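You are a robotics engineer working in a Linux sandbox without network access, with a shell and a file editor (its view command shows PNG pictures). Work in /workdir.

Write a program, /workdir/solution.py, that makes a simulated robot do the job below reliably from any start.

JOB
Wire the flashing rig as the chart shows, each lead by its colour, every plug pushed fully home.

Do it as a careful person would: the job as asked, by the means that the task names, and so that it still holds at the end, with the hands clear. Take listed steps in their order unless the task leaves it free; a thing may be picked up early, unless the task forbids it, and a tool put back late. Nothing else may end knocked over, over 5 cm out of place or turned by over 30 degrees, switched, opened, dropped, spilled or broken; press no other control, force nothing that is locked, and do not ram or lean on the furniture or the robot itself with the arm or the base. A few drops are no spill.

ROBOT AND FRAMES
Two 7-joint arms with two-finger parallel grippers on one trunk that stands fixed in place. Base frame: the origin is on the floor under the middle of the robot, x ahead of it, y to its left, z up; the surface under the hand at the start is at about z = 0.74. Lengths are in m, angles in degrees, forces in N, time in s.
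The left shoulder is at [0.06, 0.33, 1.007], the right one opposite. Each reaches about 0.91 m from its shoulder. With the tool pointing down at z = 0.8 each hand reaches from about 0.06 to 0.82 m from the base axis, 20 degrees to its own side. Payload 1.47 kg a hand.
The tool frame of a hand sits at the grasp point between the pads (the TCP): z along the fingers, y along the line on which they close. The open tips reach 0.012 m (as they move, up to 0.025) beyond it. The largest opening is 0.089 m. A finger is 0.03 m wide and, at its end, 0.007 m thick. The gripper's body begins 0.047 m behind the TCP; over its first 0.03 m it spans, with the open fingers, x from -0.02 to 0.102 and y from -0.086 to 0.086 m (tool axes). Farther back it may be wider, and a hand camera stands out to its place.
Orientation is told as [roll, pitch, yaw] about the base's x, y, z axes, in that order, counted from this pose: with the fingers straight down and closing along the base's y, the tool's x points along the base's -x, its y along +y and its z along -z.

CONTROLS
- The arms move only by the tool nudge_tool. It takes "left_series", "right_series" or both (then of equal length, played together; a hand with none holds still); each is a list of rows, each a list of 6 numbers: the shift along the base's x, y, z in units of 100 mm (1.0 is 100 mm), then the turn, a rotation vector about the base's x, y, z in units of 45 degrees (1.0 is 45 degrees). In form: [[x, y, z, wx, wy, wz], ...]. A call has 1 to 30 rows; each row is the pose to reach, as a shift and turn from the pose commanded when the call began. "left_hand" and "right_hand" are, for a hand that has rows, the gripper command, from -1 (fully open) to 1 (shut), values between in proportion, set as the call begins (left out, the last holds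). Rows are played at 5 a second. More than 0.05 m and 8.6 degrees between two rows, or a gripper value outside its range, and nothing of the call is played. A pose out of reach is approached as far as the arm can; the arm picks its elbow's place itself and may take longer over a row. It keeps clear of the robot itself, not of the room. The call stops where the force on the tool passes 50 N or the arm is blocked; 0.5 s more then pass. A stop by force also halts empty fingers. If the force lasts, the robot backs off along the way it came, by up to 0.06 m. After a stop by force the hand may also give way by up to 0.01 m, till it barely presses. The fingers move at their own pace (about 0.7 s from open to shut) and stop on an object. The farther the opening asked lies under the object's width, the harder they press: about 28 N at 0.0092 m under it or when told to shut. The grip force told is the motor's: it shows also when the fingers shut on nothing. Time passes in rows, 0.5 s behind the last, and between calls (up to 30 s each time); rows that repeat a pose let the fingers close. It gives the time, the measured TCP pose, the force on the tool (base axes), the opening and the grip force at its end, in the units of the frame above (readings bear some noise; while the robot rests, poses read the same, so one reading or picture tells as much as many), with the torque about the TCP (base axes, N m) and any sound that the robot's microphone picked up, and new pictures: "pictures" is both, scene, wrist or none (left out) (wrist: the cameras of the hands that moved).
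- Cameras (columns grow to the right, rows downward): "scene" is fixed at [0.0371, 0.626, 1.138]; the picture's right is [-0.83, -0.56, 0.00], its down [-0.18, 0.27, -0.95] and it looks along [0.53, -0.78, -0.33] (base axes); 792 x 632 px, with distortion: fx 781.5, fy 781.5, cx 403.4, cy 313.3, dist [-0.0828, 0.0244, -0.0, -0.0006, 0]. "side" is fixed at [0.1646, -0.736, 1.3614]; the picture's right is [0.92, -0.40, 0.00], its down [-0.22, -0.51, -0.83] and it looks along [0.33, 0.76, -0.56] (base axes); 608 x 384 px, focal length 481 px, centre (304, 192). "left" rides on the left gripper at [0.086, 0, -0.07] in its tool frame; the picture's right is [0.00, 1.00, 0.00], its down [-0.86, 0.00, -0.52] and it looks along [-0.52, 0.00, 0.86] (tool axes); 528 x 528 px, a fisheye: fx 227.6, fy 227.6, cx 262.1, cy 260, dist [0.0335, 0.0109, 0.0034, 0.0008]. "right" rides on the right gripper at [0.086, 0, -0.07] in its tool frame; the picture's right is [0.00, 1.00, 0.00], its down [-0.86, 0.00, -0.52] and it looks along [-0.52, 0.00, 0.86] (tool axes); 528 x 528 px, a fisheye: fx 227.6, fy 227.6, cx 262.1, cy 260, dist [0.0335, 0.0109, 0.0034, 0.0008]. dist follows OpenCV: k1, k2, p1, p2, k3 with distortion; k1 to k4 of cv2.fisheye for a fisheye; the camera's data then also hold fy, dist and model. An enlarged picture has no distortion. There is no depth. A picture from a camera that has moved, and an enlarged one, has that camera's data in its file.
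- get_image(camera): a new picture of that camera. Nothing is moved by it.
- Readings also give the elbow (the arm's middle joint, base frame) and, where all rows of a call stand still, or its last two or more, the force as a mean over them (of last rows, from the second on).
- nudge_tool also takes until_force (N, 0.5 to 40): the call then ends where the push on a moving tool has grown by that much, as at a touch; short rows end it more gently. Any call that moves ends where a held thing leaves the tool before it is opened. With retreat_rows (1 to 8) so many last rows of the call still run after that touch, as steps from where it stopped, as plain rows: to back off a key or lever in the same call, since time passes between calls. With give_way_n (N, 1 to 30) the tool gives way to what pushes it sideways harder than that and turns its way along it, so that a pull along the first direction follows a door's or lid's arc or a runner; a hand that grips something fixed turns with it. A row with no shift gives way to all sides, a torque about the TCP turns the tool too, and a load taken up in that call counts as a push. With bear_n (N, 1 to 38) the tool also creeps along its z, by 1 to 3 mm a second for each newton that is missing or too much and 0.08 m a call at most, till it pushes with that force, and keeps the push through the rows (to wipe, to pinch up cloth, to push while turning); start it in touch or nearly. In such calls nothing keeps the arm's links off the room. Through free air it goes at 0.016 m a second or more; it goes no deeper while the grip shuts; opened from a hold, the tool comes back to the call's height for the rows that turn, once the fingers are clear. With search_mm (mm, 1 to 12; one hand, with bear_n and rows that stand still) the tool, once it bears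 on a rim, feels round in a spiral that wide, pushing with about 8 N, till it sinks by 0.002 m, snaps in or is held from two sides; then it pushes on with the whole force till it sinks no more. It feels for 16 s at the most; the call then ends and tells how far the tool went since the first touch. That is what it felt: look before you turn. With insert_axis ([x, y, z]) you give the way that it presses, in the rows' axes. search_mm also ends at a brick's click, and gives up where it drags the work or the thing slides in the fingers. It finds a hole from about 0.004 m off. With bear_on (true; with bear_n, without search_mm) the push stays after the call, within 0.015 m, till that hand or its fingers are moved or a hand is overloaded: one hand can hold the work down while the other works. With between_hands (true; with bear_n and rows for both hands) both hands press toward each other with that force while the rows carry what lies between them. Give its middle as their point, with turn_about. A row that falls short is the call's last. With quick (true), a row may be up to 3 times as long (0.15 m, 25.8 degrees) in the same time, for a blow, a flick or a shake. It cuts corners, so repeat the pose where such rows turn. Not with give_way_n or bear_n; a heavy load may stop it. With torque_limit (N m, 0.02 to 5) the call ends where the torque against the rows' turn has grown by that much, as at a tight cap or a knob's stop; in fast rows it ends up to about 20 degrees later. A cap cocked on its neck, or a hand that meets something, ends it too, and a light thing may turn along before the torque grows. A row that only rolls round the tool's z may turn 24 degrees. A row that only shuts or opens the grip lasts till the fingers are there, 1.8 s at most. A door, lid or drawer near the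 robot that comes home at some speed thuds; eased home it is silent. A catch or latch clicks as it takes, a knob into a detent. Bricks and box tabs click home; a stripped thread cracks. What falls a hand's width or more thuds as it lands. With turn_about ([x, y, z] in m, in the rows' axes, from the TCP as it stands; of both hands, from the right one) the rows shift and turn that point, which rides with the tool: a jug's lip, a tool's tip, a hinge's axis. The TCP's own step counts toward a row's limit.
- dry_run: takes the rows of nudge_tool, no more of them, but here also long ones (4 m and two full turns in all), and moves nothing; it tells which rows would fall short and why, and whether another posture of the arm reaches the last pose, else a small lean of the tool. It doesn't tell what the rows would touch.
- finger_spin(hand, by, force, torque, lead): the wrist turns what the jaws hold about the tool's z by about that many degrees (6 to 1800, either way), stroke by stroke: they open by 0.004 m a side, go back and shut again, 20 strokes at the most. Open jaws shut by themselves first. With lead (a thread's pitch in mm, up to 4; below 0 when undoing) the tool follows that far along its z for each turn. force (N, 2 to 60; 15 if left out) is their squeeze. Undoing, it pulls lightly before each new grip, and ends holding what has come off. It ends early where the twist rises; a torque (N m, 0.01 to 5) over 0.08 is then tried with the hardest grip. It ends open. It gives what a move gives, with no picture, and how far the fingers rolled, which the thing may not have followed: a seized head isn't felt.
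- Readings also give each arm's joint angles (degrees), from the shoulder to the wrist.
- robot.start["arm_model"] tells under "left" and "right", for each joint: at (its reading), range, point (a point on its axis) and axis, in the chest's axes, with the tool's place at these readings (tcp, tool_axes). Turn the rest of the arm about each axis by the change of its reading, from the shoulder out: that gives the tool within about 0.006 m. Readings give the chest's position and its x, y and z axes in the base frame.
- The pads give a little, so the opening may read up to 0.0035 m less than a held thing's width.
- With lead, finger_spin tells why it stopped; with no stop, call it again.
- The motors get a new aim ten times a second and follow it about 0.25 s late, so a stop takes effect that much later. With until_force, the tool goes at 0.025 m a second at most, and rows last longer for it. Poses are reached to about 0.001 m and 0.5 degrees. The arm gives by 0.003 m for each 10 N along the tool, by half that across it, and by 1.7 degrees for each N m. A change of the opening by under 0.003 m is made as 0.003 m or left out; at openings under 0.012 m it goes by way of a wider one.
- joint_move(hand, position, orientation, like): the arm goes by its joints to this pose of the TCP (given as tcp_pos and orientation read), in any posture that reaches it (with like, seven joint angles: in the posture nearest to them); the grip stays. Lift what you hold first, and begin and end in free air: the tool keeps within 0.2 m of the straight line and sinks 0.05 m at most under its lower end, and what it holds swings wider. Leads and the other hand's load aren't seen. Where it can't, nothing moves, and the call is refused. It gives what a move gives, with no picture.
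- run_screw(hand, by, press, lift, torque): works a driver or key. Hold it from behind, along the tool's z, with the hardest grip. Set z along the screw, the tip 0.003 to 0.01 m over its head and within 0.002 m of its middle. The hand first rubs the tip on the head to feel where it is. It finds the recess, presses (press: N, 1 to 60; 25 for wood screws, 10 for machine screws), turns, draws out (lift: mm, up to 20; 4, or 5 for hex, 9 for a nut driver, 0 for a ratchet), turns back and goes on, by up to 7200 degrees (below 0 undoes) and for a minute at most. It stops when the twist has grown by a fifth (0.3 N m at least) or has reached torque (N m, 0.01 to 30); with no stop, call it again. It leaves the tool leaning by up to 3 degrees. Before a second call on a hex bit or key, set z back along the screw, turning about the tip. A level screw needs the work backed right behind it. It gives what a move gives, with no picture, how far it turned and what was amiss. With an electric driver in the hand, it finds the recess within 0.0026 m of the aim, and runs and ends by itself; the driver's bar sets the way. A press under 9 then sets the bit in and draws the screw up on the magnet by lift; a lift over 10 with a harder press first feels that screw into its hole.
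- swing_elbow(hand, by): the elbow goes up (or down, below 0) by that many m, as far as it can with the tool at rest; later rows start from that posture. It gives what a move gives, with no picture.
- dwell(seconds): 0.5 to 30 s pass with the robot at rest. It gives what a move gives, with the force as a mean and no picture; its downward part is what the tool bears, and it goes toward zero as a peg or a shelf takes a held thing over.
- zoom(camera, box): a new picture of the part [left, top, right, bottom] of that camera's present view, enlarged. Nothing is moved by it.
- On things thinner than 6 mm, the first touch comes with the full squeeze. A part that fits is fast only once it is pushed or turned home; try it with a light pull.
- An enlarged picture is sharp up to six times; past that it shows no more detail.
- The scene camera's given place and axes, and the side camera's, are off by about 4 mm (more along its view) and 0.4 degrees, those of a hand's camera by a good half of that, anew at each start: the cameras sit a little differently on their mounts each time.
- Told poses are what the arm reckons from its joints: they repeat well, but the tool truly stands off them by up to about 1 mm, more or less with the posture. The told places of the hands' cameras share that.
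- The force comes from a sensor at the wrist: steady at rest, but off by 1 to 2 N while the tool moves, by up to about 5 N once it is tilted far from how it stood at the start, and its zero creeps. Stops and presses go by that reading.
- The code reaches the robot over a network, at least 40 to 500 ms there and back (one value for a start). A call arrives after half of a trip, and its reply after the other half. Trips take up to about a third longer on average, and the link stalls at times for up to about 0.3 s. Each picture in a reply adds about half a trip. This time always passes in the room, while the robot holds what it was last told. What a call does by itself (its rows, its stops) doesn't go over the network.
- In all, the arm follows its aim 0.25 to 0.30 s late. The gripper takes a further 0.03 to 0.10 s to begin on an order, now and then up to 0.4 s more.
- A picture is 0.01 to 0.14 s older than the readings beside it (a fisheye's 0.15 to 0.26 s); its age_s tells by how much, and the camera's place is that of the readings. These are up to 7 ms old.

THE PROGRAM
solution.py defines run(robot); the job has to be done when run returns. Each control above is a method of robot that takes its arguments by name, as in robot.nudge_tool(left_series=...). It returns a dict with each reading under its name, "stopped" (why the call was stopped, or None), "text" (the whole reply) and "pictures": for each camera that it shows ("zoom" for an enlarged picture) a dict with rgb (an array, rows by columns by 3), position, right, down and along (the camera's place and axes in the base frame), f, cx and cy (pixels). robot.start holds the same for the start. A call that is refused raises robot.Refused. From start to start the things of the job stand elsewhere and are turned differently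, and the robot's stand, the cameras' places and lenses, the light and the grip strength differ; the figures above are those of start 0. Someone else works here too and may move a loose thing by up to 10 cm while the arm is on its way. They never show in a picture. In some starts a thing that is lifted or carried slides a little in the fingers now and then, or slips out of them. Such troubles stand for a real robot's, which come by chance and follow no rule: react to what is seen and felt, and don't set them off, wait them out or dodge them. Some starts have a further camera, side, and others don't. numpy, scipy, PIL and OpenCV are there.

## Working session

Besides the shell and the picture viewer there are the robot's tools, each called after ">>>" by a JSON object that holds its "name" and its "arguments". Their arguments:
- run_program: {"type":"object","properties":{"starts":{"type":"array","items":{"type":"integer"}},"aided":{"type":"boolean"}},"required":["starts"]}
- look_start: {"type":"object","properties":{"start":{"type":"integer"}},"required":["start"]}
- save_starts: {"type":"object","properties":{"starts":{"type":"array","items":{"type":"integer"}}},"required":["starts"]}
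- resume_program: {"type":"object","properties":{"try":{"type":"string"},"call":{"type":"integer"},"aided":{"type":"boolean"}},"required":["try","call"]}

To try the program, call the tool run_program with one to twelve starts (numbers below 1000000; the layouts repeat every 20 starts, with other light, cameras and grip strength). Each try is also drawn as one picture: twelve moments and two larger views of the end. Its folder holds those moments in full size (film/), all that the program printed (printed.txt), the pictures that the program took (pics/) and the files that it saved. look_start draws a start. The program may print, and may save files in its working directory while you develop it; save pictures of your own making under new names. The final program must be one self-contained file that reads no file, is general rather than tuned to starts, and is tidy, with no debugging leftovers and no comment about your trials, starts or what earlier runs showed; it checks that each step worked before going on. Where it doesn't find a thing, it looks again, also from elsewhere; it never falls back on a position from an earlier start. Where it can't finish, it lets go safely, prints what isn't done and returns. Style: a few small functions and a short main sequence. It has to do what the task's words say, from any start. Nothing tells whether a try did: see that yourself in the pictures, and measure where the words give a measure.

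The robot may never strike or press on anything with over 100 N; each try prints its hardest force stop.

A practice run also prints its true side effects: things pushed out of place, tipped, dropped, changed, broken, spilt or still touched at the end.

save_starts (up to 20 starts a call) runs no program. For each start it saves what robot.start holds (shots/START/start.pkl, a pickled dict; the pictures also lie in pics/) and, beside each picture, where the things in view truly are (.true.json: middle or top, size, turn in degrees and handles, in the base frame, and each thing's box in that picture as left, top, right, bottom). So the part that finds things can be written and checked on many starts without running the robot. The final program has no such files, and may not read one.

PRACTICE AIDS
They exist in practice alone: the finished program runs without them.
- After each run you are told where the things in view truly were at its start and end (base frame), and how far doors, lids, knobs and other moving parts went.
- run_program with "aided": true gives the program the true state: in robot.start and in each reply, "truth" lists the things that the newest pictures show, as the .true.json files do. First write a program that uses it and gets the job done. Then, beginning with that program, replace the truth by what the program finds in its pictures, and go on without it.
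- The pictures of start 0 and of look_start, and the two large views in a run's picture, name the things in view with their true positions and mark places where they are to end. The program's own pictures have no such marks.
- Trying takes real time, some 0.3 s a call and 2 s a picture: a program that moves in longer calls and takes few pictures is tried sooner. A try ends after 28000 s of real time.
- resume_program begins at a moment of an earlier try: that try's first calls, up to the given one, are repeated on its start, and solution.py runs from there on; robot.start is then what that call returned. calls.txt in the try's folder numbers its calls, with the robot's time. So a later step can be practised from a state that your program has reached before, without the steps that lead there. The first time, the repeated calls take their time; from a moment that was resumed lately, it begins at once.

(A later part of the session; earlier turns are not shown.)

```bash
cd /workdir; cat dev/sol.py
```

```text
"""Wire the flashing rig as its chart shows. Lengths are in mm, angles in degrees, forces in N."""
from collections import namedtuple
from contextlib import suppress
from functools import lru_cache
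from itertools import product

import cv2
import numpy as np
from PIL import Image, ImageDraw, ImageFont
from scipy.optimize import least_squares
from scipy.spatial.transform import Rotation

Plug = namedtuple("Plug", "name colour width height nose nose_size")
Socket = namedtuple("Socket", "name letters face ring hole")
Sighting = namedtuple("Sighting", "score point yaw")
Grasp = namedtuple("Grasp", "top tip rear reach")

CREAM, DARK, RED, GREY, BLACK = (140, 125, 103), (36, 32, 30), (135, 28, 18), (70, 66, 61), (22, 17, 12)
MAT, METAL, LIGHT_INK = (112, 95, 75), (165, 158, 150), (180, 165, 145)

# The chart: each lead's plug, then its left and its right socket (a name ends in the socket's label).
CHART = (
    (Plug("red", (185, 50, 45), 12, 12, 14, (4, 4)),
     Socket("DC SUPPLY PLUS", (31.3, 8.7), CREAM, RED, None),
     Socket("BOARD JIG PLUS", (31.3, 8.7), DARK, RED, None)),
    (Plug("black", (60, 59, 59), 12, 12, 14, (4, 4)),
     Socket("DC SUPPLY MINUS", (33.7, 7.7), CREAM, BLACK, None),
     Socket("BOARD JIG MINUS", (33.7, 7.7), DARK, BLACK, None)),
    (Plug("yellow", (210, 175, 62), 15, 13, 13, (12, 8)),
     Socket("BOARD JIG DATA", (32.2, 8.8), DARK, None, (12.8, 8.8)),
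     Socket("SERVICE BOX JIG", (18.9, 8.8), RED, None, (12.8, 8.8))),
    (Plug("white", (210, 205, 197), 16, 10, 9, (12, 4.5)),
     Socket("SERVICE BOX HOST", (33.1, 8.8), RED, None, (13, 5.4)),
     Socket("COMPUTER TOOL", (33.4, 8.8), GREY, None, (13, 5.4))),
)
SOCKETS = [socket for _, *ends in CHART for socket in ends]
PALETTE = [MAT] + [plug.colour for plug, *_ in CHART]

UP = np.array([0.0, 0.0, 1.0])
BODY = 28             # length of a plug's body
OUTLINE = 60          # length of the drawing of a plug and the start of its cable
SOCKET_RISE = 26      # height of the sockets over the mat
NOMINAL_MAT = 746     # first guess of the mat's height
FINGER_REACH = 25     # how far the nearly shut fingertips reach below the TCP
FULL_OPENING = 88.9
FINGER_PLAY = 9       # how much wider than a plug the fingers open
GRIP_BACK = 18        # the TCP grips this far behind the front of a plug's body
STAND_OFF = 10        # gap between tip and socket while they are lined up
CARRY_RISE = 66       # height of the TCP over the mat while carrying
TRAVEL_HEIGHT = 865   # height of the TCP at which the fingers clear the boxes
PARKING = 400         # how far to its side an idle hand waits
RIM_FORCE, PUSH_FORCE = 12, 42
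GIVE = 0.5            # mm that the arm gives for each N of push
PLUG_SCORE = 0.68
CALIBRATION_POSES = (((-40, 0, 100), 0, 0), ((-110, 0, 55), 0, 0), ((-50, 0, 70), 0, 12), ((-50, 0, 70), 0, -12),
                     ((-50, 0, 60), 25, 0), ((-50, 0, 60), -25, 0), ((-45, 0, 45), 0, 0))
SURVEY_SHIFTS = ((0, 0), (-70, 70), (50, -50))
PLUG_SEARCH = ((0, 0, 0), (0, 130, 0), (0, -130, 0), (-110, 0, 0), (-110, 130, 0), (-110, -130, 0))
ELBOW_OUT = [90, -45, -75, 135, -55, 68, -130]
ATTEMPTS = 7

# Parts of a socket's drawing: half width, reach below and reach above the hole's middle.
WITH_LABEL, LABEL_ONLY, HOLE_ONLY, BETWEEN_FINGERS = (19, 11, 25), (19, -12, 24), (11, 11, 11), (8, 3, 10)


class Miss(Exception):
    """A step did not work."""


def heading(yaw):
    """The level unit vectors ahead and to the left at this yaw."""
    cos, sin = np.cos(np.radians(yaw)), np.sin(np.radians(yaw))
    return np.array([cos, sin, 0.0]), np.array([-sin, cos, 0.0])


# ---------------------------------------------------------------- pictures

class View:
    """An enlarged picture whose camera pose is corrected by the hand's calibration."""

    def __init__(self, picture, mount):
        self.eye = 1000 * picture["position"] + camera_turn(picture).apply(mount[:3])
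        self.turn = camera_turn(picture) * Rotation.from_rotvec(mount[3:], degrees=True)
        lens = np.array([[picture["f"], 0, picture["cx"]], [0, picture["f"], picture["cy"]], [0, 0, 1]])
        self.matrix = lens @ self.turn.inv().as_matrix()
        self.image = np.float32(picture["rgb"])
        self.ground = mat_colour(self.image)

    def to_camera(self, point):
        return self.turn.inv().apply(point - self.eye)

    def from_camera(self, point):
        return self.eye + self.turn.apply(point)

    def patch(self, centre, across, down, size, res):
        """The flat patch round centre, drawn square-on at res mm a pixel."""
        cols, rows = round(size[0] / res), round(size[1] / res)
        across, down = across * res / 2, down * res / 2
        corner = centre - across * (cols - 0.5) - down * (rows - 0.5)
        warp = self.matrix @ np.column_stack([across, down, corner - self.eye])
        fine = cv2.warpPerspective(self.image, warp, (2 * cols, 2 * rows), borderValue=self.ground.tolist(),
                                   flags=cv2.INTER_LINEAR | cv2.WARP_INVERSE_MAP)
        return cv2.resize(fine, (cols, rows), interpolation=cv2.INTER_AREA)

    def at_height(self, point, height):
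        """Where the line of sight through point has this height."""
        return self.eye + (point - self.eye) * (height - self.eye[2]) / (point[2] - self.eye[2])


def camera_turn(picture):
    return Rotation.from_matrix(np.column_stack([picture["right"], picture["down"], picture["along"]]))


def with_grain(image):
    """A little grain keeps blank areas from matching anything."""
    return image + 0.005 * np.random.default_rng(0).standard_normal(image.shape, np.float32)


def detail(image, res):
    """Band-pass an image's logarithm, which removes exposure, colour cast and soft shadows."""
    image = np.log(image + 15)
    return with_grain(cv2.GaussianBlur(image, (0, 0), 0.7) - cv2.GaussianBlur(image, (0, 0), 3 / res))


def colour_gap(image, colour):
    """How unlike this colour each pixel is; brightness counts little, so that shadows hardly matter."""
    gap = np.log((image + 3) / np.float32(np.add(colour, 3)))
    return np.linalg.norm(gap - 0.9 * gap.mean(-1, keepdims=True), axis=-1)


def mat_colour(image):
    """The mat's colour in this picture: the median of the third of the pixels that look most like it."""
    pixels = image[::8, ::8].reshape(-1, 3)
    return np.median(pixels[np.argsort(colour_gap(pixels, MAT))[:len(pixels) // 3]], axis=0)


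def summit(values):
    """The index of the largest value, to a fraction."""
    k = int(np.argmax(values))
    if not 0 < k < len(values) - 1:
        return k
    before, top, after = values[k - 1:k + 2]
    return k + 0.5 * (before - after) / min(before - 2 * top + after, -1e-12)


def best_fit(scores, res):
    """The best score of a template match, and its offset (across, down) from the patch's centre."""
    row, col = np.unravel_index(np.argmax(scores), scores.shape)
    at = np.array([summit(scores[row]), summit(scores[:, col])])
    return scores[row, col], (at - (np.array(scores.shape[::-1]) - 1) / 2) * res


def correlate(image, template):
    return cv2.matchTemplate(image, template, cv2.TM_CCOEFF_NORMED)


def shrink(drawing, res):
    """A drawing made at 10 pixels a mm, at res mm a pixel."""
    return cv2.resize(np.float32(drawing), None, fx=0.1 / res, fy=0.1 / res, interpolation=cv2.INTER_AREA)


def middle(image, size, res):
    cols, rows = (round((have - want / res) / 2) for have, want in zip(image.shape[1::-1], size))
    return image[rows:-rows, cols:-cols]


# ---------------------------------------------------------------- finding sockets

@lru_cache(None)
def socket_template(socket, res, part):
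    """A drawing of the socket under its label."""
    half_width, below, above = part
    drawing = Image.new("RGB", (640, 800), socket.face)
    pen = ImageDraw.Draw(drawing)
    x, y = 320, 400 + 5 * (above - below)

    def frame(width, height):
        return [x - 5 * width, y - 5 * height, x + 5 * width - 1, y + 5 * height - 1]

    if socket.ring:
        for diameter, colour in ((18.2, METAL), (16.6, socket.ring), (6.0, METAL), (4.4, BLACK)):
            pen.ellipse(frame(diameter, diameter), colour)
    else:
        pen.rectangle(frame(socket.hole[0] + 1.6, socket.hole[1] + 1.6), METAL)
        pen.rectangle(frame(*socket.hole), BLACK)
    text = Image.new("L", (500, 150))
    ImageDraw.Draw(text).text((10, 10), socket.name.split()[-1], 255, ImageFont.load_default(100), stroke_width=3)
    text = text.crop(text.getbbox()).resize([round(10 * length) for length in socket.letters])
    drawing.paste(BLACK if socket.face == CREAM else LIGHT_INK, (x - text.width // 2, y - 178 - text.height // 2), text)
    return middle(detail(shrink(drawing, res), res), (2 * half_width, below + above), res)


def match_socket(view, socket, guess, yaw, play, res, part):
    """Match the socket's drawing on the upright plane through guess, up to play (across, down) away."""
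    half_width, below, above = part
    right, rise = -heading(yaw)[1], UP * (above - below) / 2
    centre, size = guess + rise, (2 * (half_width + play[0]), below + above + 2 * play[1])
    image = detail(view.patch(centre, right, -UP, size, res), res)
    score, (across, down) = best_fit(correlate(image, socket_template(socket, res, part)), res)
    return Sighting(score, view.at_height(centre + right * across - UP * down, centre[2]) - rise, yaw)


def scan_for_socket(view, socket, centre, reach, part):
    """The best match of the socket within reach of centre."""
    planes = np.arange(-reach, reach + 1, 20)
    return max((match_socket(view, socket, centre + [x, 0, 0], 0, (reach, 20), 0.8, part) for x in planes),
               key=lambda sighting: sighting.score)


def face_yaw(view, point):
    """The yaw of a box's face: the one at which its edges and letters come out level."""
    yaws = np.arange(-30, 31)
    faces = (view.patch(point - 3 * UP, -heading(yaw)[1], -UP, (44, 56), 0.3) for yaw in yaws)
    return yaws[0] + summit([np.sum(np.diff(np.log(face + 15), axis=0).mean(1) ** 2) for face in faces])


def measure_socket(view, socket, guess):
    """The socket's place in a close view: by its label, which tells it from the others, and exactly by its hole."""
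    rough = scan_for_socket(view, socket, guess, 20, LABEL_ONLY).point
    yaw = face_yaw(view, rough)
    labels = {other: match_socket(view, other, rough, yaw, (4, 4), 0.4, LABEL_ONLY) for other in SOCKETS}
    if labels[socket].score < max(0.55, *(label.score for label in labels.values())):
        raise Miss("the socket is not where it was sighted")
    return labels[socket], match_socket(view, socket, labels[socket].point, yaw, (3, 3), 0.2, HOLE_ONLY)


# ---------------------------------------------------------------- finding plugs

def plug_pixels(image, ground, plug):
    """For each pixel, from -1 to 1, how much more it looks like this plug than like the mat or another lead."""
    gaps = {colour: colour_gap(image, colour * ground / MAT) for colour in PALETTE}
    own = gaps.pop(plug.colour)
    return with_grain(np.tanh((np.min(list(gaps.values()), axis=0) - own) / 0.1))


def plug_template(plug, lean, res):
    """The plug's outline, pointing right, for a line of sight with this lean; its metal nose may show or not."""
    drawing = np.zeros((10 * round(plug.width + 14), 10 * OUTLINE), np.float32)
    end = BODY / 2
    for ends, (width, height), value in (((0, end + plug.nose), plug.nose_size, 0.4),
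                                         ((0.8 - end, end - 0.8), (plug.width, plug.height), 1),
                                         ((-end - 10, 0), (6.5, 3), 1),
                                         ((-end - 30, 0), (4, 3), 1)):
        corners = [np.array([x, y * width]) + lean * z * height for x, y, z in product(ends, (-0.5, 0.5), (-0.5, 0.5))]
        outline = cv2.convexHull(np.int32(np.array(corners) * 10 + np.array(drawing.shape[::-1]) / 2))
        cv2.fillConvexPoly(drawing, outline, value)
    return shrink(drawing, res)


def plug_scores(view, plug, centre, yaw, play, res, length=OUTLINE):
    """How well the plug's outline, or this length of its rear, fits at each place up to play away from centre."""
    ahead, left = heading(yaw)
    sight = centre - view.eye
    template = plug_template(plug, np.array([sight @ ahead, sight @ left]) / -sight[2], res)[:, :round(length / res)]
    size = (length + 2 * play, plug.width + 14 + 2 * play)
    image = view.patch(centre + ahead * (length - OUTLINE) / 2, ahead, left, size, res)
    return correlate(plug_pixels(image, view.ground, plug), template)


def match_plug(view, plug, guess, yaw, play, res, length=OUTLINE):
    score, offset = best_fit(plug_scores(view, plug, guess, yaw, play, res, length), res)
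    return Sighting(score, guess + offset @ heading(yaw), yaw)


def measure_plug(view, plug, guess, yaw, res):
    """The middle of the plug's body and its yaw, near a guess of both."""
    for step, play in ((5, 10), (1.5, 4)):
        fits = [match_plug(view, plug, guess, yaw + step * k, play, res) for k in range(-3, 4)]
        best = summit([fit.score for fit in fits])
        score, guess, _ = fits[round(best)]
        yaw += step * (best - 3)
    return Sighting(score, guess, yaw)


def scan_for_plugs(view, plug, centre, reach, far_x):
    """All plugs of this kind that lie within about reach of centre and short of far_x."""
    rough = []
    for yaw in range(-75, 76, 15):
        scores = plug_scores(view, plug, centre, yaw, reach, 1.0)
        peaks = (scores > 0.5) & (scores == cv2.dilate(scores, np.ones((15, 15))))
        rough += [Sighting(scores[row, col], centre + np.array([col - reach, row - reach]) @ heading(yaw), yaw)
                  for row, col in np.argwhere(peaks)]
    distinct = []
    for fit in sorted(rough, key=lambda fit: -fit.score):
        if fit.point[0] < far_x and all(np.linalg.norm(fit.point - other.point) > 15 for other in distinct):
            distinct.append(fit)
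    fits = [measure_plug(view, plug, fit.point, fit.yaw, 0.5) for fit in distinct[:5]]
    return [fit for fit in fits if fit.score > PLUG_SCORE]


def mirror_line(view, plug, top, yaw):
    """The point beside top that lies on the held plug's line of symmetry."""
    ahead, left = heading(yaw)
    for margin in (4, 2):
        image = view.patch(top - 8 * ahead, left, ahead, (plug.width + margin, 52), 0.1)
        slopes = np.tanh(np.diff(cv2.GaussianBlur(np.log(image + 15), (0, 0), 2), axis=1) / 0.15)
        symmetry = -sum(np.convolve(row, row) for row in np.vstack(cv2.split(slopes)))
        top = top + left * 0.05 * (summit(symmetry) - (len(symmetry) - 1) / 2)
    return top


def plug_rear(view, plug, top, yaw, play):
    """The rear end of the held plug as it shows between the fingers."""
    ahead, left = heading(yaw)
    image = view.patch(top - 19 * ahead, ahead, left, (44, 30), 0.2)
    return middle(detail(image, 0.4), (22 + 2 * play, plug.width - 1), 0.2)


# ---------------------------------------------------------------- the arms
< truncated lines 311-326 >
...turn np.array(self.reply[f"{self.side}_{name}"])

    @property
    def place(self):
        return 1000 * self.read("tcp_pos")

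    @property
    def turn(self):
        return Rotation.from_euler("xyz", self.read("orientation"), degrees=True)

    @property
    def yaw(self):
        return self.read("orientation")[2]

    @property
    def mat(self):
        return self.socket_height - SOCKET_RISE

    def shift(self, step, twist=(0, 0, 0), pace=30, **options):
        """Move by step and twist at pace mm a row; tell whether nothing stopped the hand."""
        count = int(np.clip(np.ceil(max(np.linalg.norm(step) / pace, np.linalg.norm(twist) / 6)), 1, 28))
        last = np.r_[np.divide(step, 100), np.divide(twist, 45)]
        rows = [(last * min(1, k / count)).tolist() for k in range(1, count + 3)]
        self.reply = self.robot.nudge_tool(**{f"{self.side}_series": rows}, **options)
        self.snapped |= "snap" in (self.reply.get("heard") or "")
        return not self.reply["stopped"]

    def move(self, target, yaw=0, pitch=0, within=2.0):
        """Bring the TCP to target; down among the things, stop at any touch."""
        turn = Rotation.from_euler("xyz", [0, pitch, yaw], degrees=True)
        guard = {"until_force": 8} if target[2] < TRAVEL_HEIGHT else {}
        for _ in range(4):
            if not self.shift(target - self.place, (turn * self.turn.inv()).as_rotvec(degrees=True), **guard):
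                raise Miss("the hand was stopped on its way")
            off, tilt = np.abs(target - self.place).max(), np.degrees((turn * self.turn.inv()).magnitude())
            if off < within and tilt < 1:
                return
        if off > max(within, 3) or tilt > 3:
            raise Miss("the hand can't reach its place")

    def rise(self):
        if self.place[2] < TRAVEL_HEIGHT - 5:
            self.shift(UP * (TRAVEL_HEIGHT - self.place[2]), pace=15)

    def travel(self, target, yaw=0, pitch=0):
        """Go to target by a way over the tops of the boxes."""
        self.rise()
        self.move(at_level(target, max(target[2], TRAVEL_HEIGHT)), yaw, pitch, within=5)
        if target[2] < TRAVEL_HEIGHT:
            self.move(target, yaw, pitch)

    def stand_by(self, y):
        """Wait high over the near edge of the mat, in a posture that leaves the wrist free to turn."""
        place = np.array([390, y, 1000.0])
        self.rise()
        self.shift(place - self.place, self.turn.inv().as_rotvec(degrees=True))
        with suppress(self.robot.Refused):
            self.reply = self.robot.joint_move(hand=self.side, position=(place / 1000).tolist(),
                                               orientation=[0, 0, 0], like=ELBOW_OUT)

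    def park(self):
        if self.outward * self.place[1] < PARKING - 10 or self.place[2] < 990:
            self.stand_by(self.outward * PARKING)

    def grip(self, opening):
        self.shift((0, 0, 0), **{f"{self.side}_hand": 1 - 2 * opening / FULL_OPENING})

    def holds(self, plug):
        return self.read("gripper_force") > 5 and -1.6 < 1000 * self.read("grip_width") - plug.width < 1.5

    def look(self, point, radius):
        """An enlarged view of what lies within radius of point."""
        x, y, z = sight = self.lens_turn.inv().apply(self.turn.inv().apply(point - self.place) - self.lens_place)
        off_axis = np.hypot(x, y) + 1e-9
        centre = [self.lens["cx"], self.lens["cy"]] + sight[:2] / off_axis * self.lens["f"] * np.arctan2(off_axis, z)
        half = self.lens["f"] * np.arctan2(radius, np.linalg.norm(sight))
        box = np.clip(np.r_[centre - half, centre + half], 0, len(self.lens["rgb"]))
        reply = self.robot.zoom(camera=self.side, box=[round(edge) for edge in box])
        return View(reply["pictures"]["zoom"], self.mount)


def at_level(point, height):
    return np.array([point[0], point[1], height], float)


def calibrate(arm, socket, guess):
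    """Find how the camera sits on the hand, and the sockets' height, from several views of one socket."""
    views, rays = [], []
    for offset, yaw, pitch in CALIBRATION_POSES:
        (arm.move if views else arm.travel)(guess + offset, yaw, pitch)
        views.append(arm.look(guess, 35))
        guess = measure_socket(views[-1], socket, guess)[1].point
        rays.append(views[-1].to_camera(guess) / np.linalg.norm(guess - views[-1].eye))

    def misfits(unknown):
        shift, twist, point = np.split(unknown, 3)
        turn = Rotation.from_rotvec(twist, degrees=True)
        gaps = [np.cross(turn.apply(ray), view.to_camera(point) - shift) for view, ray in zip(views, rays)]
        return np.r_[np.ravel(gaps) / 0.2, shift / 2.5, twist / 0.25]

    fit = least_squares(misfits, np.r_[np.zeros(6), guess])
    if np.abs(fit.fun).max() > 5:
        raise Miss("the views of the socket disagree")
    arm.mount, arm.socket_height = fit.x[:6], fit.x[8]
    return fit.x[6:]


# ---------------------------------------------------------------- looking round

def survey(arms, sockets, attempt):
    """Sight these sockets roughly from above; each attempt looks from other places."""
    found = {}
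    ahead, aside = SURVEY_SHIFTS[attempt % len(SURVEY_SHIFTS)]
    for arm in arms:
        arm.park()
    for arm in arms:
        for y in (255, 85):
            centre = np.array([520 + ahead, arm.outward * (y + aside), NOMINAL_MAT + SOCKET_RISE], float)
            arm.travel(centre + [-100, 0, 185], pitch=-20)
            view = arm.look(centre, 145)
            for socket in sockets:
                fit = scan_for_socket(view, socket, centre, 160, WITH_LABEL)
                if fit.score > (found[socket].score if socket in found else 0.5):
                    found[socket] = fit
        arm.park()
    return found


def inspect_socket(arm, plug, socket, guess):
    """Measure the socket from close by; also give the gap to the body of the plug in it, or None if it is empty."""
    if arm.socket_height is None:
        guess = calibrate(arm, socket, guess)
    guess = at_level(guess, arm.socket_height)
    arm.travel(guess + [-45, 0, 50])
    view = arm.look(guess + [-10, 0, 0], 45)
    label, hole = measure_socket(view, socket, guess)
    ahead, left = heading(label.yaw)
    body = match_plug(view, plug, label.point - 20 * ahead, label.yaw, 12, 0.25, length=22)
    if hole.score > max(body.score, 0.65):
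        return hole, None
    if body.score < 0.6 or abs((body.point - label.point) @ left) > 4:
        raise Miss("neither the hole nor a plug in it can be made out")
    return label, max(0, (label.point - body.point) @ ahead - BODY / 2)


def loose_plugs(arm, plug, seen, side):
    """Yield the plugs of this lead that lie before the boxes, the one on the socket's side of the lead first."""
    for offset in PLUG_SEARCH:
        centre = at_level(seen.point + [-75, 0, 0] + offset, arm.mat + plug.height / 2)
        with suppress(Miss):
            arm.travel(centre + [20, 0, 150])
            fits = scan_for_plugs(arm.look(centre, 140), plug, centre, 125, seen.point[0] - 15)
            yield from sorted(fits, key=lambda fit: -side * fit.point[1])


def find_plug(arm, plug, seen, side):
    """Measure a loose plug of this lead from close by."""
    for rough in loose_plugs(arm, plug, seen, side):
        arm.travel(at_level(rough.point, arm.mat + 90), rough.yaw)
        lying = measure_plug(arm.look(rough.point, 45), plug, rough.point, rough.yaw, 0.25)
        if lying.score > PLUG_SCORE:
            return lying
    raise Miss("no loose plug is in sight")


# ---------------------------------------------------------------- handling a plug

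def pick_up(arm, plug, lying):
    """Take the plug by its sides with the fingertips just over the mat, and note how it sits in the hand."""
    spot = lying.point - (GRIP_BACK - BODY / 2) * heading(lying.yaw)[0]
    arm.grip(plug.width + FINGER_PLAY)
    arm.move(at_level(spot, arm.place[2]), lying.yaw, within=1)
    arm.move(at_level(spot, arm.mat + FINGER_REACH + 5), lying.yaw, within=1)
    if arm.shift(-11 * UP, pace=0.5, until_force=3):
        raise Miss("the fingers did not feel the mat")
    arm.shift(2 * UP)
    arm.move(at_level(spot, arm.place[2] + 0.5), lying.yaw, within=1)
    arm.grip(0)
    if not arm.holds(plug):
        raise Miss("the fingers missed the plug")
    view = arm.look(lying.point, 36)
    top = mirror_line(view, plug, lying.point + UP * plug.height / 2, arm.yaw)
    tip = top + (BODY / 2 + plug.nose) * heading(arm.yaw)[0] - UP * plug.height / 2
    return Grasp(view.to_camera(top), view.to_camera(tip), plug_rear(view, plug, top, arm.yaw, 0),
                 arm.turn.inv().apply(tip - arm.place))


def hand_place(grasp, seen, gap):
    """Where the TCP stands when the plug's tip is gap before the socket."""
    return seen.point - gap * heading(seen.yaw)[0] - Rotation.from_euler("z", seen.yaw, degrees=True).apply(grasp.reach)


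def carry(arm, grasp, seen):
    """Lift the plug over the other leads and bring it before the socket."""
    ahead = heading(seen.yaw)[0]
    goal = hand_place(grasp, seen, STAND_OFF)
    back = max(0, (arm.place - goal) @ ahead)
    arm.move(at_level(arm.place - back * ahead, arm.mat + CARRY_RISE), arm.yaw)
    arm.move(at_level(goal, arm.mat + CARRY_RISE), seen.yaw)


def line_up(arm, plug, grasp, socket, seen):
    """See the held plug and its socket in one picture; give both anew."""
    arm.move(hand_place(grasp, seen, STAND_OFF), seen.yaw, within=1)
    if not arm.holds(plug):
        raise Miss("the plug slipped out")
    view = arm.look(seen.point - 28 * heading(seen.yaw)[0], 38)
    likeness, slide = best_fit(correlate(plug_rear(view, plug, view.from_camera(grasp.top), arm.yaw, 8), grasp.rear), 0.2)
    if likeness < 0.3 or abs(slide[0]) > 0.9:
        raise Miss("the plug slid in the fingers")
    seen = match_socket(view, socket, seen.point, seen.yaw, (3, 4), 0.2, BETWEEN_FINGERS)
    if seen.score < 0.45:
        raise Miss("the socket is not before the plug")
    return grasp._replace(reach=arm.turn.inv().apply(view.from_camera(grasp.tip) - arm.place)), seen


def push(arm, plug, mouth, yaw):
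    """Push straight in till the plug snaps home or goes no further, ease off, and give the depth reached.

    mouth is where the TCP stands when the plug's tip is at the socket's mouth.
    """
    ahead = heading(yaw)[0]
    rest, depth, step = arm.read("force"), 0, 6 * ahead
    arm.snapped = False
    for _ in range(25):
        was_home = arm.snapped
        moving = arm.shift(step, pace=2)
        depth = (arm.place - mouth) @ ahead
        force = arm.read("force") - rest
        thrust = -force @ ahead
        limit = np.interp(depth, (1, 3), (RIM_FORCE, PUSH_FORCE))
        if was_home or not moving or thrust > limit or depth > plug.nose + 8:
            break
        step = ahead * np.clip((limit - thrust) * GIVE, 1, 3) + np.clip(0.2 * (force + thrust * ahead), -0.7, 0.7)
    for _ in range(4):
        force = arm.read("force") - rest
        if -force @ ahead < 3:
            break
        arm.shift(0.8 * GIVE * (force @ ahead) * ahead, pace=4)
    return depth


def insert(arm, plug, grasp, socket, seen):
    """Push the held plug into its socket, and tell whether it snapped home."""
    for lift in (0, 1, -1):
        grasp, seen = line_up(arm, plug, grasp, socket, seen)
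        arm.move(hand_place(grasp, seen, 2.5) + lift * UP, seen.yaw, within=0.35)
        if push(arm, plug, hand_place(grasp, seen, 0), seen.yaw) > 3 or arm.snapped:
            return arm.snapped
    raise Miss("the plug did not enter")


def push_home(arm, plug, seen, gap):
    """Take the plug that stands in the socket anew and push; it is home if it snaps, or was flush before."""
    ahead = heading(seen.yaw)[0]
    flush = seen.point - (GRIP_BACK + 2) * ahead + 16 * UP
    arm.move(at_level(flush - gap * ahead, arm.place[2]), seen.yaw, within=1)
    arm.grip(plug.width + FINGER_PLAY)
    arm.move(flush - gap * ahead, seen.yaw, within=0.6)
    arm.grip(0)
    if not arm.holds(plug):
        raise Miss("the fingers missed the plug")
    push(arm, plug, flush - plug.nose * ahead, seen.yaw)
    return arm.snapped or gap == 0


def release(arm, plug):
    """Open the fingers just off the plug, and lift them clear."""
    arm.grip(plug.width + FINGER_PLAY)
    arm.rise()
    arm.grip(FULL_OPENING)


def lay_down(arm, plug):
    """Put a plug that is still in the fingers on the mat, clear of the boxes."""
    if arm.read("gripper_force") > 5 and arm.read("grip_width") > 0.005:
        arm.shift(-15 * heading(arm.yaw)[0], until_force=15)
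        arm.shift(UP * (arm.mat + FINGER_REACH - 5 - arm.place[2]), pace=2, until_force=4)
    release(arm, plug)


# ---------------------------------------------------------------- the job

def call_arm(arms, point):
    """Bring the arm on the point's side near it, and have the other one out of its way."""
    arm, idle = arms if point[1] > 0 else arms[::-1]
    idle.park()
    if abs(arm.place[1] - point[1]) > 30:
        arm.stand_by(point[1])
    return arm


def connect(arms, sighted, pressed, plug, socket, side):
    """Look at the socket and do what is missing, till its plug has been pressed home and is seen flush."""
    arm = arms[0]
    for attempt in range(ATTEMPTS):
        try:
            if socket not in sighted:
                sighted.update(survey(arms, [other for other in SOCKETS if other not in sighted], attempt))
            if socket not in sighted:
                raise Miss("the socket is not in sight")
            sighting = sighted.pop(socket)
            arm = call_arm(arms, sighting.point)
            seen, gap = inspect_socket(arm, plug, socket, sighting.point)
            sighted[socket] = sighting
            if gap is None:
                pressed.discard(socket)
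                grasp = pick_up(arm, plug, find_plug(arm, plug, seen, side))
                carry(arm, grasp, seen)
                if insert(arm, plug, grasp, socket, seen):
                    pressed.add(socket)
            elif gap > 2 or socket not in pressed:
                if push_home(arm, plug, seen, gap):
                    pressed.add(socket)
            else:
                return True
            release(arm, plug)
        except (Miss, arm.robot.Refused) as trouble:
            print(f"{plug.name} lead to {socket.name}: {trouble}")
            lay_down(arm, plug)
    return False


def run(robot):
    arms = [Arm(robot, "left"), Arm(robot, "right")]
    sighted, pressed = {}, set()
    # The second round checks that every plug still holds, and makes up for what is missing.
    for _ in range(2):
        undone = [f"{plug.name} lead to {socket.name}" for plug, *ends in CHART for socket, side in zip(ends, (1, -1))
                  if not connect(arms, sighted, pressed, plug, socket, side)]
    for arm in arms:
        arm.park()
    print("Not done: " + ", ".join(undone) if undone else "All eight plugs are home.")
```

```bash
cd /workdir; cat dev/harness.py; echo ------; cat dev/faults.py; echo ------; cat dev/build.sh dev/buildf.sh; echo -----; cat dev/summ.py; ls runs
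```

```text
# ======== development harness (not part of the final program) ========
import time as _time, traceback as _tb, builtins as _b
_log = None
def _say(*a):
    _log.write(' '.join(str(x) for x in a) + '\n'); _log.flush()
def _fmt(x):
    if isinstance(x, Sighting): return f"S({x.score:.2f},{np.round(x.point,1)},{x.yaw:.1f})"
    if isinstance(x, Grasp): return f"G(reach={np.round(x.reach,2)},top={np.round(x.top,2)})"
    if isinstance(x, (Socket, Plug)): return x.name
    if isinstance(x, dict): return '{' + ', '.join(f'{_fmt(k)}:{_fmt(v)}' for k, v in x.items()) + '}'
    if isinstance(x, (list, tuple)): return '[' + ', '.join(_fmt(v) for v in x) + ']'
    if isinstance(x, (np.ndarray, float, np.floating)): return str(np.round(np.float64(x), 2))
    return str(x)
def _wrap(name):
    f = globals()[name]
    def g(*a, **k):
        tag = ' '.join(x.name for x in a if isinstance(x, (Socket, Plug)))
        if name in ('connect', 'push', 'lay_down', 'push_home'): _say('>>', name, tag)
        try: r = f(*a, **k)
        except Exception as e:
            _say('!!', name, tag, repr(e)); raise
        _say('==', name, tag, _fmt(r))
        if name == 'calibrate': _say('== mount', a[0].side, _fmt(a[0].mount))
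        return r
    globals()[name] = g
for _n in ('survey', 'calibrate', 'measure_socket', 'scan_for_plugs', 'find_plug', 'pick_up', 'line_up', 'push', 'insert', 'inspect_socket', 'push_home', 'connect', 'lay_down'):
    if _n in globals(): _wrap(_n)
_bf = best_fit
def best_fit(scores, res):
    r = _bf(scores, res)
    if scores.shape[0] == 1: _say('== slide', round(float(r[0]), 2), round(float(r[1][0]), 2))
    return r
_mp = measure_plug
def measure_plug(view, plug, guess, yaw, res):
    r = _mp(view, plug, guess, yaw, res)
    if res < 0.4: _say('== close', plug.name, _fmt(r), 'off', _fmt(r.point - guess))
    return r
_mq = match_plug
def match_plug(view, plug, guess, yaw, play, res, length=OUTLINE):
    r = _mq(view, plug, guess, yaw, play, res, length)
    if length < OUTLINE: _say('== rear', plug.name, _fmt(r), 'gap', round(float(6 - (r.point - guess)[0]), 2))
    return r
np.set_printoptions(suppress=True)
class _Spy:
    def __init__(s, robot): s._r = robot; s.start = robot.start; s.Refused = robot.Refused; s.n = 0
    def __getattr__(s, name):
        f = getattr(s._r, name)
        def g(**k):
            s.n += 1
            try: r = f(**k)
            except Exception as e:
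                _say('   REFUSED', s.n, name, repr(e)[:300]); raise
            h = k.get('hand') or k.get('camera') or ('left' if 'left_series' in k else 'right')
            if name == 'zoom':
                p = r['pictures']['zoom']; T = Rotation.from_euler('xyz', s.last[h + '_orientation'], degrees=True)
                _say(f'   {s.n} zoom', k['box'], 'cam in hand', np.round(T.inv().apply(1000 * (p['position'] - s.last[h + '_tcp_pos'])), 2), np.round((T.inv() * camera_turn(p)).as_euler('xyz', degrees=True), 2), list(r) if s.n < 8 else ''); return r
            s.last = r
            rows = k.get(h + '_series'); extra = {a: (round(b, 2) if isinstance(b, float) else b) for a, b in k.items() if a not in ('hand', 'camera', 'like', 'orientation', h + '_series')}
            odd = [l[:150] for l in r['text'].split('\n') if 'reach' in l or 'heard' in l]
            _say(f"   {s.n} {name[:5]} {h[0]} t={r['time_s']}", np.round(np.array(rows[-1]) * [100, 100, 100, 45, 45, 45], 1).tolist() if rows else '', extra or '',
                 'p', np.round(np.array(r[h + '_tcp_pos']) * 1000, 1).tolist(), 'o', r[h + '_orientation'], 'F', r[h + '_force'], 'w', r[h + '_grip_width'], 'q7', r[h + '_joint angles'][6], (r['stopped'] or '')[:110], odd or '')
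            return r
        return g
_run = run
def run(robot):
    global _log
    _log = open('log.txt', 'w')
    try: _run(_Spy(robot))
    except Exception:
        _say(_tb.format_exc()); raise
------

# ======== fault injection (development only) ========
import os as _os, random as _rnd
_count = {}
def _nth(name, key):
    _count[name, key] = _count.get((name, key), 0) + 1
    return _count[name, key]
_cur = {}
_conn = connect
def connect(arms, sighted, pressed, plug, socket, side):
    _cur.update(plug=plug, socket=socket, k=SOCKETS.index(socket))
    return _conn(arms, sighted, pressed, plug, socket, side)
_plan = {}
_run2 = run
def run(robot):
    rng = _rnd.Random(int(robot.start['pictures']['left']['rgb'].sum()))
    for k in range(8): _plan[k] = (rng.choice(KINDS), rng.random())
    print(_plan)
    _run2(robot)
def _due(kind):
    return _plan[_cur['k']][0] == kind and _nth(kind, _cur['k']) == 1
_carry = carry
def carry(arm, grasp, seen):
    if _due('drop'):
        f = _plan[_cur['k']][1]
        goal = hand_place(grasp, seen, STAND_OFF)
        arm.move(at_level(arm.place, arm.mat + CARRY_RISE), arm.yaw)
        arm.move(at_level(arm.place + f * (goal - arm.place), arm.mat + CARRY_RISE), arm.yaw + f * (seen.yaw - arm.yaw))
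        _say('!! FAULT drop', f)
        arm.grip(30); arm.grip(0)
    _carry(arm, grasp, seen)
_push = push
def push(arm, plug, mouth, yaw):
    if _due('short'):
        _say('!! FAULT short')
        for _ in range(12):
            arm.shift(2.5 * heading(yaw)[0], pace=2)
            if (arm.place - mouth) @ heading(yaw)[0] > 2 + 2 * _plan[_cur['k']][1]: break
        arm.shift(0.4 * arm.read('force')[0] * heading(yaw)[0])
        return 5
    if _due('deaf'):
        _say('!! FAULT deaf')
        d = _push(arm, plug, mouth, yaw); arm.snapped = False
        return d
    return _push(arm, plug, mouth, yaw)
_pick = pick_up
def pick_up(arm, plug, lying):
    g = _pick(arm, plug, lying)
    if _due('off'):
        a = 2 * np.pi * _plan[_cur['k']][1]
        e = 1.8 * np.array([0, np.cos(a), np.sin(a)])
        _say('!! FAULT off', e)
        g = g._replace(tip=g.tip + arm.lens_turn.inv().apply(e))
    return g
------
#!/bin/sh
cd /workdir; cat dev/sol.py dev/harness.py > solution.py; python3 -c "import solution"
#!/bin/sh
cd /workdir; (cat dev/sol.py dev/harness.py; echo "KINDS = $1"; cat dev/faults.py) > solution.py; python3 -c "import solution"
-----
import sys,re,numpy as np
sys.path.insert(0,'/workdir/dev')
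from sets import num
for run in sys.argv[1:]:
    lab=[];hole=[];rear=[];rear0=[];gap=[];close=[];sl=[];lk=[];lu=[];sv=[];scan=[];odd=[];H=[];hole1=[];pushes=0;q7=[];mn=[]
    last=None
    for l in open(run+'/log.txt'):
        if l.startswith('== measure_socket'): s=re.findall(r'S\(([-\d.]+)',l); lab.append(float(s[0])); last=float(s[1])
        elif l.startswith('== rear'): r=float(re.findall(r'S\(([-\d.]+)',l)[0]); g=num(l)[-1]
        elif l.startswith('== inspect_socket'):
            if 'None' in l: hole.append(last); rear0.append(r)
            else: hole1.append(last); rear.append(r); gap.append(g)
        elif l.startswith('== close'): close.append(num(l)[0])
        elif l.startswith('== slide'): v=num(l); lk.append(v[0]); sl.append(v[1])
        elif l.startswith('== line_up'): lu.append(float(re.findall(r'S\(([-\d.]+)',l)[0]))
        elif l.startswith('== survey'): sv+= [float(x) for x in re.findall(r'S\(([-\d.]+)',l)]
        elif l.startswith('== calibrate'): H.append(num(l)[-1])
        elif l.startswith('>> push '): pushes+=1
        elif l.startswith(('!!','>> push_home')) or 'REFUSED' in l or '50 N' in l or 'blocked' in l or 'thud' in l or 'left the' in l or 'Trace' in l: odd.append(l.strip()[:170])
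        m=re.search(r'q7 (\S+)',l)
        if m: q7.append(abs(float(m[1])))
    f=lambda v,k=min: f"{k(v):.2f}" if v else '-'
    print(run[5:],'surv',f(sv),'lab',f(lab),'empty',f(hole),f(rear0,max),'full',f(rear),f(hole1,max),'gap',f(gap),f(gap,max),'close',f(close),'like',f(lk),'slide',f([abs(x) for x in sl],max),'lineup',f(lu),'H',H,'pushes',pushes,'q7',max(q7[5:]))
    for o in odd: print('     ',o)
002_start0
003_start0
004_start0
005_start0
006_start0
007_start0
008_start1
008_start13
008_start18
008_start3
008_start4
008_start9
009_start13
010_start4
011_start0
012_start0
013_start10
013_start13
013_start2
013_start4
013_start8
014_start0
015_start0
016_start21
016_start22
016_start24
016_start29
016_start33
016_start38
017_start23
017_start25
017_start26
017_start27
017_start28
017_start30
018_start31
018_start32
018_start34
018_start35
```

```bash
cd /workdir; sed -n 300,335p dev/sol.py; for r in runs/018_*; do echo $r; cat $r/printed.txt | head -30; done
```

```text
def plug_rear(view, plug, top, yaw, play):
    """The rear end of the held plug as it shows between the fingers."""
    ahead, left = heading(yaw)
    image = view.patch(top - 19 * ahead, ahead, left, (44, 30), 0.2)
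    return middle(detail(image, 0.4), (22 + 2 * play, plug.width - 1), 0.2)


# ---------------------------------------------------------------- the arms

class Arm:
    """One arm with its gripper and its camera."""

    def __init__(self, robot, side):
        self.robot, self.side, self.reply = robot, side, robot.start
        self.outward = 1 if side == "left" else -1
        self.lens = robot.start["pictures"][side]
        self.lens_turn = self.turn.inv() * camera_turn(self.lens)
        self.lens_place = self.turn.inv().apply(1000 * self.lens["position"] - self.place)
        self.mount = np.zeros(6)
        self.socket_height = None
        self.snapped = False

    def read(self, name):
        return np.array(self.reply[f"{self.side}_{name}"])

    @property
    def place(self):
        return 1000 * self.read("tcp_pos")

    @property
    def turn(self):
        return Rotation.from_euler("xyz", self.read("orientation"), degrees=True)

    @property
runs/018_start31
{0: ('deaf', 0.9362476057521383), 1: ('drop', 0.10368532739024194), 2: ('off', 0.24877393857136976), 3: ('short', 0.004900514572272807), 4: ('drop', 0.400426377808599), 5: ('deaf', 0.12206470899690569), 6: ('deaf', 0.9039613600730585), 7: ('drop', 0.8802820990953937)}
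red lead to BOARD JIG PLUS: the plug slipped out
black lead to BOARD JIG MINUS: the hand can't reach its place
black lead to BOARD JIG MINUS: the hand can't reach its place
black lead to BOARD JIG MINUS: the hand can't reach its place
black lead to BOARD JIG MINUS: the hand can't reach its place
black lead to BOARD JIG MINUS: the hand can't reach its place
black lead to BOARD JIG MINUS: the hand can't reach its place
yellow lead to BOARD JIG DATA: the plug slipped out
white lead to COMPUTER TOOL: the plug slipped out
black lead to BOARD JIG MINUS: the hand can't reach its place
black lead to BOARD JIG MINUS: the hand can't reach its place
black lead to BOARD JIG MINUS: the hand can't reach its place
black lead to BOARD JIG MINUS: the hand can't reach its place
black lead to BOARD JIG MINUS: the hand can't reach its place
black lead to BOARD JIG MINUS: the hand can't reach its place
black lead to BOARD JIG MINUS: the hand can't reach its place
Not done: black lead to BOARD JIG MINUS
runs/018_start32
{0: ('off', 0.001319601971322526), 1: ('short', 0.4468546452802903), 2: ('short', 0.9021821651442711), 3: ('drop', 0.7815141839858415), 4: ('drop', 0.429588534424463), 5: ('off', 0.8313393165982339), 6: ('drop', 0.47167578122376974), 7: ('off', 0.30569148588559203)}
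red lead to BOARD JIG PLUS: neither the hole nor a plug in it can be made out
red lead to BOARD JIG PLUS: neither the hole nor a plug in it can be made out
red lead to BOARD JIG PLUS: neither the hole nor a plug in it can be made out
red lead to BOARD JIG PLUS: neither the hole nor a plug in it can be made out
red lead to BOARD JIG PLUS: neither the hole nor a plug in it can be made out
red lead to BOARD JIG PLUS: neither the hole nor a plug in it can be made out
black lead to BOARD JIG MINUS: the plug slipped out
black lead to BOARD JIG MINUS: the hand can't reach its place
black lead to BOARD JIG MINUS: the hand can't reach its place
black lead to BOARD JIG MINUS: the hand can't reach its place
black lead to BOARD JIG MINUS: the hand can't reach its place
black lead to BOARD JIG MINUS: the hand can't reach its place
black lead to BOARD JIG MINUS: the hand can't reach its place
yellow lead to BOARD JIG DATA: the plug slipped out
white lead to SERVICE BOX HOST: the plug slipped out
red lead to BOARD JIG PLUS: the hand was stopped on its way
red lead to BOARD JIG PLUS: the hand was stopped on its way
red lead to BOARD JIG PLUS: the hand was stopped on its way
red lead to BOARD JIG PLUS: the hand was stopped on its way
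red lead to BOARD JIG PLUS: the hand was stopped on its way
red lead to BOARD JIG PLUS: the hand was stopped on its way
red lead to BOARD JIG PLUS: the hand was stopped on its way
black lead to BOARD JIG MINUS: the hand was stopped on its way
black lead to BOARD JIG MINUS: the hand was stopped on its way
black lead to BOARD JIG MINUS: the hand was stopped on its way
black lead to BOARD JIG MINUS: the hand was stopped on its way
black lead to BOARD JIG MINUS: the hand was stopped on its way
black lead to BOARD JIG MINUS: the hand was stopped on its way
black lead to BOARD JIG MINUS: the hand was stopped on its way
runs/018_start34
{0: ('drop', 0.6535027770669118), 1: ('deaf', 0.10359568421811505), 2: ('drop', 0.780480393882666), 3: ('deaf', 0.661894012123631), 4: ('short', 0.6963830049513672), 5: ('drop', 0.4445019261399866), 6: ('drop', 0.4651473026586316), 7: ('deaf', 0.6227963967730802)}
red lead to DC SUPPLY PLUS: the plug slipped out
black lead to DC SUPPLY MINUS: the plug slipped out
yellow lead to SERVICE BOX JIG: the plug slipped out
white lead to SERVICE BOX HOST: the plug slipped out
Not done: black lead to BOARD JIG MINUS
runs/018_start35
{0: ('drop', 0.9435557064244884), 1: ('drop', 0.26668375751387174), 2: ('drop', 0.8475530740243773), 3: ('off', 0.9123673725942435), 4: ('short', 0.5775160783599467), 5: ('off', 0.348498561671025), 6: ('drop', 0.23349593814884084), 7: ('drop', 0.8579420732689164)}
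red lead to DC SUPPLY PLUS: the plug slipped out
red lead to BOARD JIG PLUS: the plug slipped out
red lead to BOARD JIG PLUS: the hand was stopped on its way
red lead to BOARD JIG PLUS: the hand was stopped on its way
red lead to BOARD JIG PLUS: the hand was stopped on its way
red lead to BOARD JIG PLUS: the hand was stopped on its way
red lead to BOARD JIG PLUS: the hand was stopped on its way
red lead to BOARD JIG PLUS: the hand was stopped on its way
black lead to DC SUPPLY MINUS: the hand was stopped on its way
black lead to DC SUPPLY MINUS: the hand was stopped on its way
black lead to DC SUPPLY MINUS: the hand was stopped on its way
black lead to DC SUPPLY MINUS: the hand was stopped on its way
black lead to DC SUPPLY MINUS: the hand was stopped on its way
black lead to DC SUPPLY MINUS: the hand was stopped on its way
black lead to DC SUPPLY MINUS: the hand was stopped on its way
yellow lead to BOARD JIG DATA: the plug slid in the fingers
white lead to SERVICE BOX HOST: the plug slipped out
white lead to COMPUTER TOOL: the plug slipped out
red lead to BOARD JIG PLUS: the hand was stopped on its way
red lead to BOARD JIG PLUS: the hand was stopped on its way
red lead to BOARD JIG PLUS: the hand was stopped on its way
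red lead to BOARD JIG PLUS: the hand was stopped on its way
red lead to BOARD JIG PLUS: the hand was stopped on its way
red lead to BOARD JIG PLUS: the hand was stopped on its way
red lead to BOARD JIG PLUS: the hand was stopped on its way
black lead to DC SUPPLY MINUS: the hand was stopped on its way
black lead to DC SUPPLY MINUS: the hand was stopped on its way
black lead to DC SUPPLY MINUS: the hand was stopped on its way
black lead to DC SUPPLY MINUS: the hand was stopped on its way
```

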